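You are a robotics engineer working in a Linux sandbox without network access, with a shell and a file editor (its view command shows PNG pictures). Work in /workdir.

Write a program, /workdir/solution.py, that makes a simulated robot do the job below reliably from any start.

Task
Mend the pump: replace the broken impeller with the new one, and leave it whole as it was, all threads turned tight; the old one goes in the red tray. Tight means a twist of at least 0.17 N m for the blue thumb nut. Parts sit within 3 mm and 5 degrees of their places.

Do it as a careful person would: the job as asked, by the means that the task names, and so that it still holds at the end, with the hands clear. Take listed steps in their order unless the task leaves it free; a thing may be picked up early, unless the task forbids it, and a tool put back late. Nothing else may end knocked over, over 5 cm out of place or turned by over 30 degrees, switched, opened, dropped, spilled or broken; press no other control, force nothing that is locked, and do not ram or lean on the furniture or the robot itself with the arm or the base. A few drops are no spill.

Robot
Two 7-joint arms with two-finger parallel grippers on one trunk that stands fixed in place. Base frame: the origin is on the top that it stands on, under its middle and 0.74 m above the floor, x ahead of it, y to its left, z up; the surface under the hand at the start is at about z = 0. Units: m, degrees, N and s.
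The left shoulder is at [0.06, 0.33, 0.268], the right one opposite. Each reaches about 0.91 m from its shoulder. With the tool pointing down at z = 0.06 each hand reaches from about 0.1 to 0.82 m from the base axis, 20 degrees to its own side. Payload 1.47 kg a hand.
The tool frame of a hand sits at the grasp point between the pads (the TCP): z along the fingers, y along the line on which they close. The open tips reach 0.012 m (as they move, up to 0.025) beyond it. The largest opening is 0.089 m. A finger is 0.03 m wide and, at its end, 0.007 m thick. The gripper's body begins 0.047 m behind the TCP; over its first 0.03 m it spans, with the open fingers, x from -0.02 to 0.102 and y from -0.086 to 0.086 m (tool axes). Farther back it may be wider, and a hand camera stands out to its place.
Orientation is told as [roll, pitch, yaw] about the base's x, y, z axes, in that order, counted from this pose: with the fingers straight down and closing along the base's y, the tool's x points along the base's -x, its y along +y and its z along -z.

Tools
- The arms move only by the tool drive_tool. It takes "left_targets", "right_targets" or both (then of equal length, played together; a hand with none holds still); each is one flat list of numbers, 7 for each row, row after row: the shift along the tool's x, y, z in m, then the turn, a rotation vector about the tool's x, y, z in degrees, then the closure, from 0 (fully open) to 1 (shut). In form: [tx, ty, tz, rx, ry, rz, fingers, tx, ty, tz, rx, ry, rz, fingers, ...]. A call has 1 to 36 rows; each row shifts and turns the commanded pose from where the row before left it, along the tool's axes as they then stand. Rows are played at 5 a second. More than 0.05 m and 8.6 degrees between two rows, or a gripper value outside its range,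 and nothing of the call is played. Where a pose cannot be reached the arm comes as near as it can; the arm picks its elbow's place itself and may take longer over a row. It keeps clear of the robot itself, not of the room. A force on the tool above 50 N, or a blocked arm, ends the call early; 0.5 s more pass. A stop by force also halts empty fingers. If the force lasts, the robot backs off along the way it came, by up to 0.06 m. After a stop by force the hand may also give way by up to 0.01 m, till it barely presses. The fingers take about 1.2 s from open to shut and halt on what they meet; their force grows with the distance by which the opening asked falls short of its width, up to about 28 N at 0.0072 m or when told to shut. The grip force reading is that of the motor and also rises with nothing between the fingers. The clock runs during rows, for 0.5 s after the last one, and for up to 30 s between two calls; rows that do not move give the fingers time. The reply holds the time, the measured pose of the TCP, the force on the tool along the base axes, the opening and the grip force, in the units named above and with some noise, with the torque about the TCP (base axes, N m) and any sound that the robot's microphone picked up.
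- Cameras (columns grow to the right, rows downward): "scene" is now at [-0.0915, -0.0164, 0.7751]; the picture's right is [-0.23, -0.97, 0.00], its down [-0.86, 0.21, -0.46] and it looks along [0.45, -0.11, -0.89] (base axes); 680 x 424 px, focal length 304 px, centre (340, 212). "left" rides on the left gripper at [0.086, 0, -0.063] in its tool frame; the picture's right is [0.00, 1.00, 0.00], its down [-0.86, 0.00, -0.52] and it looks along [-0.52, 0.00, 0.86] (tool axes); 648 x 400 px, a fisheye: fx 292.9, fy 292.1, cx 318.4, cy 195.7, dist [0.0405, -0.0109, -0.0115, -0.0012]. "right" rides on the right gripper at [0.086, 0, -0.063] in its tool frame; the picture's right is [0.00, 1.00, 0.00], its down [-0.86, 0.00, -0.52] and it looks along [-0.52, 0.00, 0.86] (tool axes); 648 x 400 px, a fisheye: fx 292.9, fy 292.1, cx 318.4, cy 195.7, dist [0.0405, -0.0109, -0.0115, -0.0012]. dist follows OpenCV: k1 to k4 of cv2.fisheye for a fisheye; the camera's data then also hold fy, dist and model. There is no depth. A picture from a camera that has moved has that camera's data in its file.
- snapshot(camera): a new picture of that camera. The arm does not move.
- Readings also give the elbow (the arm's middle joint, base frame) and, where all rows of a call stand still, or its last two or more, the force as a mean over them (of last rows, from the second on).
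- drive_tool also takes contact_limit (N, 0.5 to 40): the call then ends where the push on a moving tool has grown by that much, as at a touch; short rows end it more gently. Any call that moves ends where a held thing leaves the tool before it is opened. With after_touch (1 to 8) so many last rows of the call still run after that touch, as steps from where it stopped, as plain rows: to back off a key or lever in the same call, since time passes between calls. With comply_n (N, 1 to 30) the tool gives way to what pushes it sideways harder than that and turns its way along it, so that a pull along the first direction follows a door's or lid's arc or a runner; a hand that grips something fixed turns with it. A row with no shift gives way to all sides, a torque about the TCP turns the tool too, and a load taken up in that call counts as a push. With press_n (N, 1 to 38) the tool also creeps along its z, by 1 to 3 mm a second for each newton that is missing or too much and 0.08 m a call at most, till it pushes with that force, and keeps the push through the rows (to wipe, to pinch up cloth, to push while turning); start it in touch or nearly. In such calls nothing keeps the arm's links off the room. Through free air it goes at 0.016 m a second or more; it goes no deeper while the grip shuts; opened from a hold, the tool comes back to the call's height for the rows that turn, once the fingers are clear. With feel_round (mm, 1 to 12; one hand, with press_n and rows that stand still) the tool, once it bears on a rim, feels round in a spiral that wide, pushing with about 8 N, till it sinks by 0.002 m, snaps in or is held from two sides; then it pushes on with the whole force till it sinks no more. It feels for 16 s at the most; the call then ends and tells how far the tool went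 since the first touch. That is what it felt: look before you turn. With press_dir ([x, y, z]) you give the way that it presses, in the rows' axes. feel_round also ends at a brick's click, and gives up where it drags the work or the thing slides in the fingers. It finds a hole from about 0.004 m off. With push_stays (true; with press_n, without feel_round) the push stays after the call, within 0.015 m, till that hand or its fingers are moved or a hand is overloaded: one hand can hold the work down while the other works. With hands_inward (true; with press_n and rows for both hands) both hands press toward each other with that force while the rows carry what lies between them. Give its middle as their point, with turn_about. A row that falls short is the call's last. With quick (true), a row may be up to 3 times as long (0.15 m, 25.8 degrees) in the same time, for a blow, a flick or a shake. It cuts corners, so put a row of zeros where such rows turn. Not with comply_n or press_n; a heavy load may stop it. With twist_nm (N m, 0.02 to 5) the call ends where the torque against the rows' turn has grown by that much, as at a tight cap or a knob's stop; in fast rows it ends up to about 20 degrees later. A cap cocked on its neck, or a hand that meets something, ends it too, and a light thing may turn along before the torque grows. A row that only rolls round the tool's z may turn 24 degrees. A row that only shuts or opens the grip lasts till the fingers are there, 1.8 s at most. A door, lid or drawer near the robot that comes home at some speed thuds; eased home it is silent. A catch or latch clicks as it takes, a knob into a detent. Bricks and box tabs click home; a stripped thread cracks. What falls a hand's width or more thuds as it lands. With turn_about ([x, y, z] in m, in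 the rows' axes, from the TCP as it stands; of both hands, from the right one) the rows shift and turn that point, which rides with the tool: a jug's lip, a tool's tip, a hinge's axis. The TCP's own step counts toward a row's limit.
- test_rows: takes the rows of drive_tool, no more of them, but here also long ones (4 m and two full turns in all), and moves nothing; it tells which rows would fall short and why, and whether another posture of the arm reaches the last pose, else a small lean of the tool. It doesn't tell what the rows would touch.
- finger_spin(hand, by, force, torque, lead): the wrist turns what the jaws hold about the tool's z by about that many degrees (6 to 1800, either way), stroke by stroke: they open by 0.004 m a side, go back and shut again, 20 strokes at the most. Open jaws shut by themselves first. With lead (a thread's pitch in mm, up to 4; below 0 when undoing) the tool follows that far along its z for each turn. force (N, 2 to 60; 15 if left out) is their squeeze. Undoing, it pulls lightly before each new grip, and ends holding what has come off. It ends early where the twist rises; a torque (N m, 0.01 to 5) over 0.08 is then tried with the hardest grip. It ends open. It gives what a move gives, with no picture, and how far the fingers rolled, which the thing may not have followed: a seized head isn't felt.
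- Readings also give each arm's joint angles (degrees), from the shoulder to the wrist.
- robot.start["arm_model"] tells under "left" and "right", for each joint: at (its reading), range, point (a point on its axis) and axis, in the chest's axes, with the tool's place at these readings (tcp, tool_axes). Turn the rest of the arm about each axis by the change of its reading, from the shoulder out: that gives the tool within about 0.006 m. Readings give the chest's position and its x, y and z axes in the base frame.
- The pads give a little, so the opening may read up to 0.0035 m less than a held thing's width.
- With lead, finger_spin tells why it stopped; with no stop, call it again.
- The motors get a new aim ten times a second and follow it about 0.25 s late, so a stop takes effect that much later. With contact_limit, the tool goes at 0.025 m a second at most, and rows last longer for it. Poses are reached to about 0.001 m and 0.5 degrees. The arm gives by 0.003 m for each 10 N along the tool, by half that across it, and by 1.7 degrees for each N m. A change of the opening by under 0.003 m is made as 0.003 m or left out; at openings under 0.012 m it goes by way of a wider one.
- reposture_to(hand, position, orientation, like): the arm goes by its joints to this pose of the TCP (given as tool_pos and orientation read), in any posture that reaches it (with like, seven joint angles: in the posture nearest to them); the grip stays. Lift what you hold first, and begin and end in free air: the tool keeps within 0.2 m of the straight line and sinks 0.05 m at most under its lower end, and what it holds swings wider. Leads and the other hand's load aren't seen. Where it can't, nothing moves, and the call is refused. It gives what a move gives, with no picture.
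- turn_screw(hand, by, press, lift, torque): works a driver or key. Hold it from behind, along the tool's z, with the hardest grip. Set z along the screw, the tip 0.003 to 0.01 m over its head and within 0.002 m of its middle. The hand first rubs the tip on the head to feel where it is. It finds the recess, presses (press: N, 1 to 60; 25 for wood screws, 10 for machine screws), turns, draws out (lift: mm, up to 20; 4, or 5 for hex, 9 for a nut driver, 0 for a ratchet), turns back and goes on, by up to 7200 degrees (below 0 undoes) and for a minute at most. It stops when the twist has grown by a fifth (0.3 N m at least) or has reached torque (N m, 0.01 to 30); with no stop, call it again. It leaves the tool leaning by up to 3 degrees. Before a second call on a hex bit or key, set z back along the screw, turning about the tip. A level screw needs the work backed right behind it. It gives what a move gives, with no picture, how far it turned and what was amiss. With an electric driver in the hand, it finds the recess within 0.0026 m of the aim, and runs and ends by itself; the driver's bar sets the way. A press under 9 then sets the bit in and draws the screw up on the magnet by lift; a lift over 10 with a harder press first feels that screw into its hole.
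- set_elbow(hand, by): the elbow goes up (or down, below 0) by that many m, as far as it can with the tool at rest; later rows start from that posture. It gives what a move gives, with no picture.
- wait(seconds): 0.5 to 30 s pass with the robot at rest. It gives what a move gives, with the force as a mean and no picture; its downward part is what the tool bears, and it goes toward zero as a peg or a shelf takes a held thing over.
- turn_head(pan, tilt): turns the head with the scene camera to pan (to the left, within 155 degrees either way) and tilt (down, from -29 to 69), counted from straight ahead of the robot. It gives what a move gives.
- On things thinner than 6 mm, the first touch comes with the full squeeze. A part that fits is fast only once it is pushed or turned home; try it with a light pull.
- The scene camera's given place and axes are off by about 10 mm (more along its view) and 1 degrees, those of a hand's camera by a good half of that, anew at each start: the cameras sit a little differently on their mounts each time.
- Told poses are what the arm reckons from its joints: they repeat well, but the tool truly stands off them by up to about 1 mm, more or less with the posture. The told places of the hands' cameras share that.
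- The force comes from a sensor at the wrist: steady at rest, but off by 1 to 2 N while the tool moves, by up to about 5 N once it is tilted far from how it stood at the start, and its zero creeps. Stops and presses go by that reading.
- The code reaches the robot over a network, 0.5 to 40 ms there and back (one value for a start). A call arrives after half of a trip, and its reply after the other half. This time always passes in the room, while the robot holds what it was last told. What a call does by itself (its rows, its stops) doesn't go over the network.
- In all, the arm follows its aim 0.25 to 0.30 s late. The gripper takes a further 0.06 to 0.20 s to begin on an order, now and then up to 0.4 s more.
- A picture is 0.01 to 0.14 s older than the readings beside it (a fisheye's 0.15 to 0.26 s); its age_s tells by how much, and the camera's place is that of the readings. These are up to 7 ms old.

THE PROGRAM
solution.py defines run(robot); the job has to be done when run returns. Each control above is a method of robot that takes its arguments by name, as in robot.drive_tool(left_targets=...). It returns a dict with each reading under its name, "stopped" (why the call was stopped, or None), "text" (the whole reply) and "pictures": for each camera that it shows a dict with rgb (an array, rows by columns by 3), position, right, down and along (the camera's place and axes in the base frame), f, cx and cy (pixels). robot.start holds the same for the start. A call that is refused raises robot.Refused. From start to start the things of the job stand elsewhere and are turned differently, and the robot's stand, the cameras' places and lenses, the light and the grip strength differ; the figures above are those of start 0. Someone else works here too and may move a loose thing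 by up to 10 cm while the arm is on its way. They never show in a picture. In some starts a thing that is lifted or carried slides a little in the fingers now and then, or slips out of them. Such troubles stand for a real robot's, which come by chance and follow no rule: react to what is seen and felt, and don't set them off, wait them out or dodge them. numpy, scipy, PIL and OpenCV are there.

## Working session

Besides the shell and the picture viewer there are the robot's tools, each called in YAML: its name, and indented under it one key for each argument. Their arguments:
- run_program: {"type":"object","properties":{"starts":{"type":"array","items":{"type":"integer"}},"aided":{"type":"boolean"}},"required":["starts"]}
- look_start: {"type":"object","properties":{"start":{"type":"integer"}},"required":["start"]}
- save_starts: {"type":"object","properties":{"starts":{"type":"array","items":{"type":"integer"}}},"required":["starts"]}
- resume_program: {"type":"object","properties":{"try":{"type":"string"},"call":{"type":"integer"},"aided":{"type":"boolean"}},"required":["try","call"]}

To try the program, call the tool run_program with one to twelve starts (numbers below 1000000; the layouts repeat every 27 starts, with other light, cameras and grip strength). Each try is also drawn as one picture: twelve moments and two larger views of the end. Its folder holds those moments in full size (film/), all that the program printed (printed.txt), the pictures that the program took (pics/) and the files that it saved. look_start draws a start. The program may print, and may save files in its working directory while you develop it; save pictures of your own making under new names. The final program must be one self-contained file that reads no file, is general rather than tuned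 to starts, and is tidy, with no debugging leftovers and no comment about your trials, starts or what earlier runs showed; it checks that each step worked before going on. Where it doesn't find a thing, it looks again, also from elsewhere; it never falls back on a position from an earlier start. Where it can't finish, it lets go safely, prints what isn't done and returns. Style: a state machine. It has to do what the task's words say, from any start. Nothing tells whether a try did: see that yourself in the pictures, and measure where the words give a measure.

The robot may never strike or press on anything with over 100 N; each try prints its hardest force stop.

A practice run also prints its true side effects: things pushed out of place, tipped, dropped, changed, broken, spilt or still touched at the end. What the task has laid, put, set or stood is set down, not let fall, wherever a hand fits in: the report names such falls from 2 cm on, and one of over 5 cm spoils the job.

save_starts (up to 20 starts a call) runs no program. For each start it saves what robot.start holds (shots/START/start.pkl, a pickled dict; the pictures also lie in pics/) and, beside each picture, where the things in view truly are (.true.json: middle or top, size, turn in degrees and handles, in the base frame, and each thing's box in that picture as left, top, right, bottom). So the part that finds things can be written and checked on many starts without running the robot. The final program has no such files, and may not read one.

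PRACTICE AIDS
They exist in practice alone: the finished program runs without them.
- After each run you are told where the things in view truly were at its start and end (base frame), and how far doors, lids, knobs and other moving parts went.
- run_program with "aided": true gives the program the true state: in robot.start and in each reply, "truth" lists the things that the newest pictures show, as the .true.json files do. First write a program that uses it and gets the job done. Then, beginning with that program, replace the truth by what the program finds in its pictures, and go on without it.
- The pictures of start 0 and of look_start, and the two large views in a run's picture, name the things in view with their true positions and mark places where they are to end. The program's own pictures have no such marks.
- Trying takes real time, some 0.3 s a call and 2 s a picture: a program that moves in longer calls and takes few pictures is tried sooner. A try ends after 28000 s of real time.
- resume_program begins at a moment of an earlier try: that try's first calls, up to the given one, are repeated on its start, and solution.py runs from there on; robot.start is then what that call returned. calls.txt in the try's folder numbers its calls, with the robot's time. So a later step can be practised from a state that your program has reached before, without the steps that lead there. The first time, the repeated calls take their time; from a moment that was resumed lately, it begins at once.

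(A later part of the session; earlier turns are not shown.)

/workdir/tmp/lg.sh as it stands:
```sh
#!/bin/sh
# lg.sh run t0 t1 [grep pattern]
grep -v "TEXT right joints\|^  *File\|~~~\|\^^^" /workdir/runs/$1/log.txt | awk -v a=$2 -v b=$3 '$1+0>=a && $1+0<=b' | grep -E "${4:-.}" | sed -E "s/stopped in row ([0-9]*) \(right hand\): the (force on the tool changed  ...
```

run_program:
  starts: [176,178,179,180,182,196]
  aided: true

```text
start 176: the program ran to its end; ended at 881 s after 412 calls; force stops 0; side effects: none; picture: runs/044_start176/film.png
truly, at the start (base frame, m): new impeller middle [0.334, -0.053, 0.012], turned 98.0 degrees; pump housing middle [0.26, 0.103, 0.103], turned -90.0 degrees; blue thumb nut middle [0.26, 0.047, 0.113], turned -90.0 degrees; blue thumb nut middle [0.303, 0.131, 0.113], turned -90.0 degrees; blue thumb nut middle [0.217, 0.13, 0.113], turned -90.0 degrees; broken impeller middle [0.26, 0.1, 0.086], turned -90.0 degrees; red tray inside top [0.229, -0.241, 0.004], turned 25.0 degrees; pump leaflet middle [0.545, -0.166, 0.133], turned -71.0 degrees; red tray middle [0.229, -0.241, 0.013], turned 25.0 degrees
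truly, at the end (base frame, m): new impeller middle [0.334, -0.053, 0.012], turned 98.0 degrees; pump housing middle [0.233, -0.514, 0.029], turned -71.0 degrees; blue thumb nut middle [0.223, -0.047, 0.008], turned -37.0 degrees; blue thumb nut middle [0.231, -0.113, 0.008], turned -40.0 degrees; blue thumb nut middle [0.165, -0.082, 0.008], turned -42.0 degrees; broken impeller middle [0.26, 0.1, 0.086], turned -90.0 degrees; red tray inside top [0.229, -0.241, 0.004], turned 25.0 degrees; pump leaflet middle [0.545, -0.166, 0.133], turned -71.0 degrees; red tray middle [0.229, -0.241, 0.013], turned 25.0 degrees
Not done: nut lying loose, not on its seat; nut lying loose, not on its seat; nut lying loose, not on its seat; housing lying loose, not on its seat; old impeller on its seat, not in the tray; new impeller lying loose, not on its seat; nut not tightened; nut not tightened; nut not tightened.
end 881.2

start 178: the program ran to its end; ended at 976 s after 685 calls; force stops 0; side effects: none; picture: runs/044_start178/film.png
truly, at the start (base frame, m): new impeller middle [0.141, -0.047, 0.012], turned -70.0 degrees; pump housing middle [0.21, 0.103, 0.103], turned -90.0 degrees; blue thumb nut middle [0.21, 0.047, 0.113], turned -90.0 degrees; blue thumb nut middle [0.253, 0.13, 0.113], turned -90.0 degrees; blue thumb nut middle [0.167, 0.13, 0.113], turned -90.0 degrees; red tray inside top [0.195, -0.191, 0.004], turned 156.0 degrees; pump leaflet middle [0.447, -0.033, 0.133], turned -85.0 degrees; pencil case middle [0.536, 0.525, 0.03], turned -83.0 degrees
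truly, at the end (base frame, m): new impeller middle [0.141, -0.047, 0.012], turned -70.0 degrees; pump housing middle [0.321, 0.029, 0.03], turned -117.0 degrees; blue thumb nut middle [0.208, -0.082, 0.008], turned -40.0 degrees; blue thumb nut middle [0.202, -0.037, 0.008], turned -20.0 degrees; blue thumb nut middle [0.323, -0.392, 0.008], turned -122.0 degrees; broken impeller middle [0.21, 0.1, 0.086], turned -90.0 degrees; red tray inside top [0.195, -0.191, 0.004], turned 156.0 degrees; pump leaflet middle [0.447, -0.033, 0.133], turned -85.0 degrees; red tray middle [0.195, -0.191, 0.013], turned 156.0 degrees
Not done: nut lying loose, not on its seat; nut lying loose, not on its seat; nut lying loose, not on its seat; housing not in sight, not on its seat; old impeller on its seat, not in the tray; new impeller lying loose, not on its seat; nut not tightened; nut not tightened; nut not tightened.
end 976.3

start 179: the program ran to its end; ended at 1068 s after 616 calls; force stops 0; side effects: none; picture: runs/044_start179/film.png
truly, at the start (base frame, m): new impeller middle [0.172, 0.126, 0.012], turned -24.0 degrees; pump housing middle [0.26, 0.103, 0.103], turned -90.0 degrees; blue thumb nut middle [0.26, 0.047, 0.113], turned -90.0 degrees; blue thumb nut middle [0.303, 0.131, 0.113], turned -90.0 degrees; blue thumb nut middle [0.217, 0.13, 0.113], turned -90.0 degrees; red tray inside top [0.243, -0.118, 0.004], turned 167.0 degrees; pump leaflet middle [0.523, -0.12, 0.133], turned -92.0 degrees
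truly, at the end (base frame, m): new impeller middle [0.172, 0.126, 0.012], turned -24.0 degrees; pump housing middle [0.288, -0.426, 0.029], turned -176.0 degrees; blue thumb nut middle [0.217, -0.027, 0.008], turned -51.0 degrees; blue thumb nut middle [0.157, -0.013, 0.008], turned -37.0 degrees; blue thumb nut middle [0.261, -0.036, 0.008], turned -101.0 degrees; broken impeller middle [0.26, 0.1, 0.086], turned -90.0 degrees; red tray inside top [0.243, -0.118, 0.004], turned 167.0 degrees; pump leaflet middle [0.525, -0.121, 0.133], turned -93.0 degrees; red tray middle [0.243, -0.118, 0.013], turned 167.0 degrees
Not done: nut lying loose, not on its seat; nut lying loose, not on its seat; nut lying loose, not on its seat; housing lying loose, not on its seat; old impeller on its seat, not in the tray; new impeller lying loose, not on its seat; nut not tightened; nut not tightened; nut not tightened.
end 1067.7

start 180: the program ran to its end; ended at 967 s after 551 calls; force stops 0; side effects: none; picture: runs/044_start180/film.png
truly, at the start (base frame, m): new impeller middle [0.129, -0.203, 0.012], turned 58.0 degrees; pump housing middle [0.147, -0.062, 0.103], turned -45.0 degrees; blue thumb nut middle [0.186, -0.101, 0.113], turned -45.0 degrees; blue thumb nut middle [0.158, -0.011, 0.113], turned -45.0 degrees; blue thumb nut middle [0.096, -0.073, 0.113], turned -45.0 degrees; broken impeller middle [0.148, -0.064, 0.086], turned -45.0 degrees; red tray inside top [0.339, -0.376, 0.004], turned -20.0 degrees; pump leaflet middle [0.473, -0.052, 0.133], turned -32.0 degrees; red tray middle [0.339, -0.376, 0.013], turned -20.0 degrees
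truly, at the end (base frame, m): new impeller middle [0.191, -0.27, 0.012], turned -39.0 degrees; pump housing middle [0.54, -0.63, 0.029], turned -173.0 degrees; blue thumb nut middle [0.309, -0.222, 0.008], turned -14.0 degrees; blue thumb nut middle [0.375, -0.299, 0.013], turned -176.0 degrees; blue thumb nut middle [0.253, -0.182, 0.008], turned -34.0 degrees; broken impeller middle [0.149, -0.064, 0.086], turned 95.0 degrees; red tray inside top [0.339, -0.376, 0.004], turned -20.0 degrees; pump leaflet middle [0.473, -0.052, 0.133], turned -32.0 degrees; red tray middle [0.339, -0.376, 0.013], turned -20.0 degrees
Not done: nut lying loose, not on its seat; nut lying loose, not on its seat; nut lying loose, not on its seat; housing lying loose, not on its seat; old impeller on its seat, not in the tray; new impeller lying loose, not on its seat; nut not tightened; nut not tightened; nut not tightened.
end 967.5

start 182: the program ran to its end; ended at 663 s after 283 calls; force stops 0; side effects: none; picture: runs/044_start182/film.png
truly, at the start (base frame, m): new impeller middle [0.232, -0.163, 0.012], turned 11.0 degrees; pump housing middle [0.147, -0.062, 0.103], turned -45.0 degrees; blue thumb nut middle [0.186, -0.101, 0.113], turned -45.0 degrees; blue thumb nut middle [0.158, -0.011, 0.113], turned -45.0 degrees; blue thumb nut middle [0.096, -0.073, 0.113], turned -45.0 degrees; broken impeller middle [0.148, -0.064, 0.086], turned -45.0 degrees; red tray inside top [0.361, -0.424, 0.004], turned -66.0 degrees; pump leaflet middle [0.529, -0.032, 0.133], turned -42.0 degrees; red tray middle [0.361, -0.424, 0.013], turned -66.0 degrees
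truly, at the end (base frame, m): new impeller middle [0.232, -0.163, 0.012], turned 11.0 degrees; pump housing middle [0.087, -0.159, 0.031], turned -4.0 degrees; blue thumb nut middle [0.308, -0.177, 0.008], turned -15.0 degrees; blue thumb nut middle [0.178, 0.098, 0.008], turned 17.0 degrees; blue thumb nut middle [0.317, -0.243, 0.008], turned -37.0 degrees; broken impeller middle [0.148, -0.064, 0.086], turned -45.0 degrees; red tray inside top [0.361, -0.424, 0.004], turned -66.0 degrees; pump leaflet middle [0.529, -0.032, 0.133], turned -42.0 degrees
Not done: nut lying loose, not on its seat; nut lying loose, not on its seat; nut lying loose, not on its seat; housing not in sight, not on its seat; old impeller on its seat, not in the tray; new impeller lying loose, not on its seat; nut not tightened; nut not tightened; nut not tightened.
end 663.0

start 196: the program ran to its end; ended at 905 s after 440 calls; force stops 0; side effects: none; picture: runs/044_start196/film.png
truly, at the start (base frame, m): new impeller middle [0.355, -0.254, 0.012], turned 81.0 degrees; pump housing middle [0.147, -0.062, 0.103], turned -45.0 degrees; blue thumb nut middle [0.186, -0.101, 0.113], turned -45.0 degrees; blue thumb nut middle [0.158, -0.011, 0.113], turned -45.0 degrees; blue thumb nut middle [0.096, -0.073, 0.113], turned -45.0 degrees; broken impeller middle [0.148, -0.064, 0.086], turned -45.0 degrees; red tray inside top [0.403, -0.424, 0.004], turned -27.0 degrees; pump leaflet middle [0.538, -0.084, 0.133], turned -27.0 degrees; red tray middle [0.403, -0.424, 0.013], turned -27.0 degrees
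truly, at the end (base frame, m): new impeller middle [0.355, -0.254, 0.012], turned 81.0 degrees; pump housing middle [0.308, 0.094, 0.029], turned 150.0 degrees; blue thumb nut middle [0.188, 0.097, 0.008], turned 31.0 degrees; blue thumb nut middle [0.236, 0.144, 0.008], turned 19.0 degrees; blue thumb nut middle [0.291, -0.213, 0.008], turned -7.0 degrees; broken impeller middle [0.149, -0.064, 0.086], turned -136.0 degrees; red tray inside top [0.403, -0.424, 0.004], turned -27.0 degrees; pump leaflet middle [0.538, -0.084, 0.133], turned -27.0 degrees
Not done: nut lying loose, not on its seat; nut lying loose, not on its seat; nut lying loose, not on its seat; housing lying loose, not on its seat; old impeller on its seat, not in the tray; new impeller lying loose, not on its seat; nut not tightened; nut not tightened; nut not tightened.
end 904.5
```

```bash
cd /workdir; for s in 176 178 179 180 182 196; do echo == $s; sh tmp/lg.sh 044_start$s 320 9999 'DROPPED|RESCUE|!!|locate housing|hold housing' | sed 's/locate housing/loc/; s/measure_hold housing/hold/' | cut -c1-120 | head -40; done
```

```text
== 176
 360.0 DROPPED r 73 ([0.263,0.028,0.102],48,-56.0)
 369.7 loc n2 0.75 [262.8,48.2,80.7] yaw-56.2 tilt47.5 err[-0.4,0.5,0.5] tt48 ty-56
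 409.6 loc n4 0.71 [262.7,48.4,80.9] yaw-55.1 tilt47.8 err[-0.6,0.6,0.5] tt48 ty-56
 478.5 hold 0.74 [-42.3,-1.5,53.6] tilt3.6 yaw-30.1 err[0.4,0.2,0.9] tt3 ty-82
 484.6 RESCUE housing True 126 lying loose [252.2,-440.6,0.0] yaw-82.3 tilt0.0 err[0.8,0.4,0.2] tt0 ty-82
 517.6 DROPPED r 51 ([0.265,0.025,0.098],48,109.0)
 524.4 loc n2 0.82 [262.6,48.1,80.5] yaw108.6 tilt47.8 err[-0.1,-0.4,-0.0] tt48 ty109
 584.3 hold 0.74 [-44.1,1.8,53.1] tilt2.5 yaw160.1 err[0.3,-0.6,-0.0] tt2 ty74
 590.2 RESCUE housing True 74 lying loose [234.7,-499.9,0.1] yaw74.8 tilt0.0 err[-0.1,-0.7,0.3] tt0 ty75
 622.2 DROPPED r 70 ([0.261,0.028,0.102],48,-113.0)
 630.3 loc n2 0.76 [259.9,48.1,80.8] yaw-113.1 tilt47.6 err[-0.2,0.4,0.7] tt48 ty-113
 667.3 loc n4 0.79 [259.9,48.2,80.7] yaw-113.1 tilt47.6 err[-0.3,0.5,0.5] tt48 ty-113
 725.9 hold 0.76 [-44.4,0.5,52.6] tilt0.8 yaw22.9 err[0.9,0.5,-0.1] tt1 ty-121
 731.8 RESCUE housing True 111 lying loose [247.0,-440.7,0.1] yaw-121.6 tilt0.0 err[0.6,-0.1,0.3] tt0 ty-122
 761.9 DROPPED r 66 ([0.265,0.028,0.102],47,-23.0)
 768.8 loc n2 0.73 [266.9,25.9,102.5] yaw-22.8 tilt132.7 err[-2.5,20.3,-18.0] tt47 ty-23
 807.9 loc n4 0.79 [264.8,48.9,81.2] yaw-22.7 tilt47.3 err[-0.7,0.5,0.4] tt47 ty-23
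 868.2 hold 0.72 [-43.4,-2.4,53.3] tilt3.3 yaw-57.2 err[0.5,-0.1,-0.2] tt3 ty-71
 874.2 RESCUE housing True 113 lying loose [233.9,-517.1,0.1] yaw-70.8 tilt0.0 err[-0.1,-0.2,0.3] tt0 ty-71
== 178
 378.1 DROPPED r 50 ([0.321,0.029,0.03],121,-117.0)
 386.1 loc n2 0.54 [65.5,-268.4,62.4] yaw-163.5 tilt168.6 err[-252.0,-302.3,3.6] tt121 ty-117
 430.1 loc n4 0.41 [314.9,30.9,0.4] yaw-124.9 tilt0.0 err[-4.4,4.4,-0.4] tt121 ty-117
 466.3 loc n5 0.41 [312.8,30.9,0.4] yaw-125.8 tilt0.0 err[-6.5,4.4,-0.4] tt121 ty-117
 500.6 loc n6 0.41 [312.8,30.9,0.4] yaw-125.8 tilt0.0 err[-6.5,4.4,-0.4] tt121 ty-117
 534.8 loc n7 0.41 [312.8,30.9,0.4] yaw-125.8 tilt0.0 err[-6.5,4.4,-0.4] tt121 ty-117
 568.0 loc n8 0.41 [485.1,-584.6,0.3] yaw7.9 tilt0.0 err[161.2,-614.0,-0.5] tt121 ty-117
 609.8 loc n11 0.39 [312.6,31.0,0.4] yaw-125.7 tilt0.0 err[-6.6,4.5,-0.4] tt121 ty-117
 609.8 !! search: the housing is not to be found
 664.4 loc n2 0.46 [293.6,34.2,46.3] yaw-115.6 tilt114.7 err[-0.5,1.3,5.4] tt121 ty-117
 700.6 loc n3 0.40 [-152.7,-184.6,0.0] yaw-62.0 tilt0.0 err[-475.2,-211.0,-0.8] tt121 ty-117
 733.4 loc n4 0.41 [330.0,26.6,-0.1] yaw-60.0 tilt0.0 err[7.5,0.2,-0.9] tt121 ty-117
 766.4 loc n5 0.52 [60.2,-295.9,-0.0] yaw-176.1 tilt0.0 err[-257.8,-324.7,-0.8] tt121 ty-117
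 766.4 loc n5 0.52 [60.2,-295.9,-0.0] yaw-176.1 tilt0.0 err[-257.8,-324.7,-0.8] tt121 ty-117
 833.4 loc n6 0.51 [77.9,-300.2,-0.3] yaw-44.6 tilt0.0 err[-245.3,-327.1,-1.1] tt121 ty-117
 833.4 loc n6 0.51 [77.9,-300.2,-0.3] yaw-44.6 tilt0.0 err[-245.3,-327.1,-1.1] tt121 ty-117
 900.0 loc n7 0.43 [487.2,-592.1,0.2] yaw11.4 tilt0.0 err[163.3,-621.7,-0.6] tt121 ty-117
 942.9 loc n10 0.40 [315.4,26.2,0.4] yaw-134.4 tilt0.0 err[-3.5,-0.6,-0.4] tt121 ty-117
 942.9 !! search: the housing is not to be found
 942.9 RESCUE housing False 566 not in sight [243.6,64.5,140.6] yaw-97.6 tilt0.1 err[-77.0,38.4,139.8] tt121 ty-117
== 179
 369.5 DROPPED r 56 ([0.367,0.045,0.03],121,-101.0)
 376.0 loc n2 0.70 [341.3,40.3,44.6] yaw-101.1 tilt121.5 err[-0.4,-0.3,0.5] tt121 ty-101
 415.5 loc n4 0.72 [341.4,40.4,44.4] yaw-101.1 tilt121.6 err[-0.2,-0.2,0.3] tt121 ty-101
 473.0 hold 0.43 [42.6,-6.8,56.4] tilt97.4 yaw-74.3 err[3.9,2.2,-0.2] tt95 ty163
 484.6 loc n2 0.74 [317.1,-381.7,32.8] yaw164.5 tilt90.0 err[-0.1,-0.6,0.1] tt90 ty165
 521.4 loc n4 0.75 [317.4,-381.6,33.1] yaw164.6 tilt90.0 err[0.2,-0.5,0.5] tt90 ty165
 580.6 hold 0.00 [-57.1,0.0,27.5] tilt18.3 yaw85.9 err[0.1,-0.2,0.9] tt18 ty-139
 593.2 loc n2 0.82 [280.4,-335.3,-0.0] yaw-139.9 tilt0.0 err[-0.3,0.7,0.2] tt0 ty-140
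 593.2 RESCUE housing True 225 lying loose [280.4,-335.3,-0.0] yaw-139.9 tilt0.0 err[-0.3,0.7,0.2] tt0 ty-140
 627.2 DROPPED r 57 ([0.326,0.139,0.099],50,-121.0)
 633.6 loc n2 0.82 [305.5,126.2,81.9] yaw-121.0 tilt50.0 err[0.2,-0.2,-0.5] tt50 ty-121
 693.1 hold 0.71 [-46.2,-1.0,50.7] tilt2.3 yaw150.7 err[-0.5,-0.4,0.3] tt2 ty80
 699.1 RESCUE housing True 73 lying loose [253.4,-503.3,0.2] yaw81.6 tilt0.0 err[-0.0,-0.3,0.4] tt0 ty82
 731.9 DROPPED r 50 ([0.504,0.25,0.034],90,-38.0)
 738.3 loc n2 0.48 [85.0,-302.4,-0.1] yaw-56.4 tilt0.0 err[-420.6,-549.9,-4.9] tt90 ty-38
 738.3 loc n2 0.48 [85.0,-302.4,-0.1] yaw-56.4 tilt0.0 err[-420.6,-549.9,-4.9] tt90 ty-38
 810.9 loc n3 0.78 [524.3,271.6,32.3] yaw-38.5 tilt90.3 err[-0.1,0.5,-0.4] tt90 ty-38
 845.0 loc n4 0.76 [523.9,271.3,32.6] yaw-38.6 tilt89.8 err[-0.3,0.1,0.0] tt90 ty-38
 900.1 hold 0.73 [41.3,-0.7,42.2] tilt41.8 yaw100.8 err[0.4,0.3,0.6] tt42 ty-125
 911.8 loc n2 0.83 [322.3,-420.6,0.1] yaw-126.2 tilt0.0 err[0.1,-0.2,0.3] tt0 ty-126
 911.8 RESCUE housing True 181 lying loose [322.3,-420.6,0.1] yaw-126.2 tilt0.0 err[0.1,-0.2,0.3] tt0 ty-126
 921.1 !! pick the housing is not where it was seen
 947.3 loc n2 0.83 [355.0,-510.1,0.4] yaw-132.8 tilt0.0 err[-0.0,0.1,0.6] tt0 ty-133
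 980.2 DROPPED r 52 ([0.309,0.139,0.103],17,-93.0)
 987.5 loc n2 0.78 [309.4,136.2,105.9] yaw-92.7 tilt162.0 err[-6.7,-5.3,-25.4] tt17 ty-93
1047.3 hold 0.31 [43.6,-34.6,38.9] tilt106.3 yaw127.2 err[-16.8,24.7,-4.4] tt62 ty-169
1058.7 loc n2 0.82 [284.8,-426.0,0.0] yaw-176.0 tilt0.0 err[-0.2,0.2,0.2] tt0 ty-176
1058.7 RESCUE housing True 80 lying loose [284.8,-426.0,0.0] yaw-176.0 tilt0.0 err[-0.2,0.2,0.2] tt0 ty-176
== 180
 344.9 DROPPED r 80 ([0.178,-0.407,0.029],0,-145.0)
 351.5 loc n2 0.66 [175.3,-410.8,0.2] yaw-145.5 tilt0.0 err[-0.2,-2.1,0.4] tt0 ty-145
 391.0 loc n4 0.70 [175.0,-409.0,0.7] yaw-145.3 tilt0.0 err[-0.6,-0.3,0.9] tt0 ty-145
 391.0 RESCUE housing True 47 lying loose [175.0,-409.0,0.7] yaw-145.3 tilt0.0 err[-0.6,-0.3,0.9] tt0 ty-145
 449.3 DROPPED r 63 ([0.35,-0.243,0.031],144,138.0)
 457.1 loc n2 0.80 [353.5,-256.4,59.6] yaw137.9 tilt144.1 err[-0.5,0.9,3.3] tt144 ty138
 500.0 hold 0.69 [-27.9,20.6,64.0] tilt39.7 yaw-60.9 err[-1.2,-0.7,0.6] tt40 ty-134
 514.5 loc n2 0.85 [477.7,-313.8,-0.2] yaw-131.0 tilt0.0 err[-0.3,-0.6,-0.0] tt0 ty-131
 527.5 RESCUE housing True 79 lying loose [477.7,-313.8,-0.2] yaw-131.0 tilt0.0 err[-0.3,-0.6,-0.0] tt0 ty-131
 557.4 DROPPED r 76 ([0.044,-0.191,0.031],144,13.0)
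 565.0 loc n2 0.80 [33.3,-202.2,56.6] yaw13.1 tilt144.3 err[-0.1,-0.7,0.3] tt144 ty13
 622.9 hold 0.72 [-45.1,-20.0,48.9] tilt63.6 yaw32.9 err[-0.8,-0.7,-0.2] tt65 ty-135
 635.8 loc n2 0.84 [160.2,141.2,-0.2] yaw-155.0 tilt0.0 err[-0.0,-0.6,-0.0] tt0 ty-155
 635.8 RESCUE housing True 79 lying loose [160.2,141.2,-0.2] yaw-155.0 tilt0.0 err[-0.0,-0.6,-0.0] tt0 ty-155
 668.9 DROPPED r 57 ([-0.024,-0.222,0.034],90,74.0)
 675.2 loc n2 0.56 [58.9,280.1,60.7] yaw77.8 tilt170.2 err[87.2,498.7,-2.1] tt90 ty74
 720.0 loc n3 0.54 [-129.3,416.6,56.7] yaw-55.0 tilt146.2 err[-98.4,626.7,-3.2] tt90 ty74
 754.7 loc n4 0.35 [-64.3,-290.8,-0.0] yaw-104.4 tilt0.0 err[-39.5,-65.9,-4.8] tt90 ty74
 788.0 loc n5 0.35 [-59.6,-290.7,-0.0] yaw-95.5 tilt0.0 err[-35.3,-65.8,-4.8] tt90 ty74
 821.2 loc n6 0.58 [3.9,-230.3,30.6] yaw-106.8 tilt89.4 err[0.6,2.5,-1.6] tt90 ty74
 859.1 loc n8 0.72 [5.3,-227.8,33.5] yaw74.3 tilt90.0 err[0.4,-0.5,0.9] tt90 ty74
 917.5 !! set_right: the arm falls short of its aim
 927.1 hold 0.16 [-57.7,-0.1,27.8] tilt17.6 yaw86.0 err[-5.0,-25.0,-5.3] tt32 ty8
 929.2 !! recover: the housing finds no footing
 948.0 hold 0.19 [-57.7,-0.1,27.8] tilt18.0 yaw86.0 err[3.5,24.2,-5.3] tt30 ty-172
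 950.1 !! recover: the housing finds no footing
 950.1 RESCUE housing False 282 in the hand [5.2,-227.6,33.3] yaw74.4 tilt90.1 err[-442.6,340.6,-29.4] tt30 ty-172
 956.6 hold 0.00 [-57.7,-0.1,27.8] tilt17.6 yaw86.0 err[3.9,24.1,-5.6] tt29 ty-172
== 182
 338.4 DROPPED r 78 ([0.087,-0.159,0.031],144,-4.0)
 347.6 loc n2 0.75 [74.1,-150.5,56.6] yaw-4.0 tilt144.0 err[-0.8,-0.4,0.3] tt144 ty-4
 389.9 loc n4 0.73 [74.2,-150.4,56.6] yaw-4.1 tilt144.1 err[-0.8,-0.2,0.3] tt144 ty-4
 436.8 !! set_right: the housing is not where it was seen
 461.6 loc n2 0.76 [73.9,-150.3,56.5] yaw-4.1 tilt144.2 err[-1.1,-0.1,0.2] tt144 ty-4
 502.3 loc n4 0.66 [73.3,-150.0,57.1] yaw-3.0 tilt141.7 err[-0.5,0.1,1.4] tt144 ty-4
 546.7 !! set_right: the housing is not where it was seen
 571.9 loc n2 0.77 [74.1,-150.2,56.9] yaw-4.0 tilt144.1 err[-0.9,-0.1,0.7] tt144 ty-4
 611.9 loc n4 0.71 [74.0,-150.5,56.3] yaw-4.3 tilt144.6 err[-1.2,-0.3,-0.1] tt144 ty-4
 657.4 !! set_right: the housing is not where it was seen
 657.4 RESCUE housing False 320 not in sight [74.0,-150.4,56.4] yaw-4.0 tilt144.0 err[-0.9,-0.1,0.2] tt144 ty-4
== 196
 342.1 DROPPED r 45 ([0.207,-0.112,0.098],47,154.0)
 348.7 loc n2 0.81 [188.9,-97.8,80.6] yaw154.3 tilt47.3 err[0.4,-0.3,0.2] tt47 ty154
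 406.8 hold 0.67 [-43.8,1.7,53.1] tilt2.1 yaw159.7 err[0.6,-0.1,0.5] tt2 ty179
 413.1 RESCUE housing True 72 lying loose [335.6,173.7,0.2] yaw179.5 tilt0.0 err[0.6,0.6,0.4] tt0 ty180
 448.0 DROPPED r 57 ([0.191,-0.096,0.104],5,-73.0)
 454.5 loc n2 0.87 [190.2,-96.8,74.5] yaw-73.1 tilt5.4 err[0.5,0.4,-0.2] tt5 ty-73
 511.7 hold 0.51 [-3.4,-1.8,62.6] tilt5.1 yaw90.4 err[-0.2,0.2,-2.5] tt5 ty-121
 518.0 RESCUE housing True 71 lying loose [476.3,-292.0,-0.0] yaw-120.7 tilt0.0 err[0.9,0.6,0.2] tt0 ty-121
 546.4 DROPPED r 49 ([0.113,-0.212,0.031],144,50.0)
 553.3 loc n2 0.73 [341.4,6.6,34.0] yaw-112.1 tilt79.8 err[255.0,208.0,9.5] tt144 ty50
 553.3 loc n2 0.73 [341.4,6.6,34.0] yaw-112.1 tilt79.8 err[255.0,208.0,9.5] tt144 ty50
 553.3 !! set_right: there is no room to take hold of the housing
 608.3 loc n2 0.73 [99.0,-216.9,55.4] yaw51.1 tilt142.8 err[0.5,0.5,-0.5] tt144 ty50
 647.3 loc n4 0.75 [98.9,-216.8,56.3] yaw50.3 tilt144.0 err[0.1,-0.1,0.0] tt144 ty50
 707.8 hold 0.35 [-51.4,18.9,35.7] tilt80.2 yaw-25.5 err[-7.7,-12.3,6.4] tt94 ty-19
 720.3 loc n2 0.80 [253.0,-415.6,57.0] yaw-55.7 tilt144.2 err[-0.2,0.5,0.7] tt144 ty-56
 768.0 hold 0.78 [-45.2,19.9,49.5] tilt64.1 yaw-32.4 err[0.3,-0.2,-0.5] tt64 ty32
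 781.1 loc n2 0.84 [446.6,-529.5,0.6] yaw49.6 tilt0.0 err[-0.4,-0.8,0.8] tt0 ty50
 781.1 RESCUE housing True 236 lying loose [446.6,-529.5,0.6] yaw49.6 tilt0.0 err[-0.4,-0.8,0.8] tt0 ty50
 819.1 DROPPED r 61 ([0.205,-0.114,0.099],47,127.0)
 828.4 loc n2 0.82 [187.9,-97.9,81.0] yaw126.9 tilt47.5 err[0.4,0.2,-0.4] tt47 ty127
 886.6 hold 0.53 [-43.9,-2.0,53.4] tilt2.9 yaw-160.4 err[0.4,-0.6,0.7] tt2 ty151
 901.3 RESCUE housing True 83 lying loose [305.9,95.0,0.1] yaw150.4 tilt0.0 err[0.5,-0.5,0.3] tt0 ty150
```

```bash
cd /workdir; ls; ls src tmp | head -150; cat build.sh; wc -l src/*
```

```text
body.py
build.sh
lib0.py
log.txt
pics
probe.py
resume.txt
runs
shots
solution.py
src
start0
tmp
src:
10_geometry.py
20_shapes.py
30_vision.py
35_scene.py
38_bench.py
40_hand.py
50_mechanic.py
55_threads.py
60_job.py
90_debug.py
95_exp.py

tmp:
20_shapes_dims.py
95_exp_corner.py
95_exp_drop.py
95_exp_hang.py
95_exp_insert.py
95_exp_retain.py
D.pkl
D2.pkl
a.png
a.txt
a0.txt
a1.txt
a2.txt
a3.txt
b.png
b.txt
cls.py
dev.py
dims.py
dims2.py
e1.py
e2.py
e3.py
e4.py
e5.py
e6.py
ed.py
g0.png
g1.png
g1.txt
g2.png
g2.txt
gmap.py
hl.py
hl10.py
hl11.py
hl12.py
hl13.py
hl14.py
hl2.py
hl3.py
hl4.py
hl5.py
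hl6.py
hl7.py
hl8.py
hl9.py
hset.pkl
hset.py
leaf.py
lg.sh
list.py
lk.py
mont.py
o.png
ov.py
park.py
park2.py
park3.py
sc.sh
sm.sh
solution_038.py
src_038
src_042
src_v1
surv.py
t1.py
t2.py
t20.py
t21.py
t3.py
t4.py
t5.py
t6.py
t7.py
t8.py
t9.py
#!/bin/sh
cd /workdir
if [ "$1" = final ]; then cat src/[1-8]*.py > solution.py; else cat src/[1-9]*.py > solution.py; fi
python3 -c "import solution" && wc -l solution.py
  202 src/10_geometry.py
   61 src/20_shapes.py
  207 src/30_vision.py
  210 src/35_scene.py
  187 src/38_bench.py
  182 src/40_hand.py
  429 src/50_mechanic.py
  100 src/55_threads.py
  215 src/60_job.py
   99 src/90_debug.py
   78 src/95_exp.py
 1970 total
```

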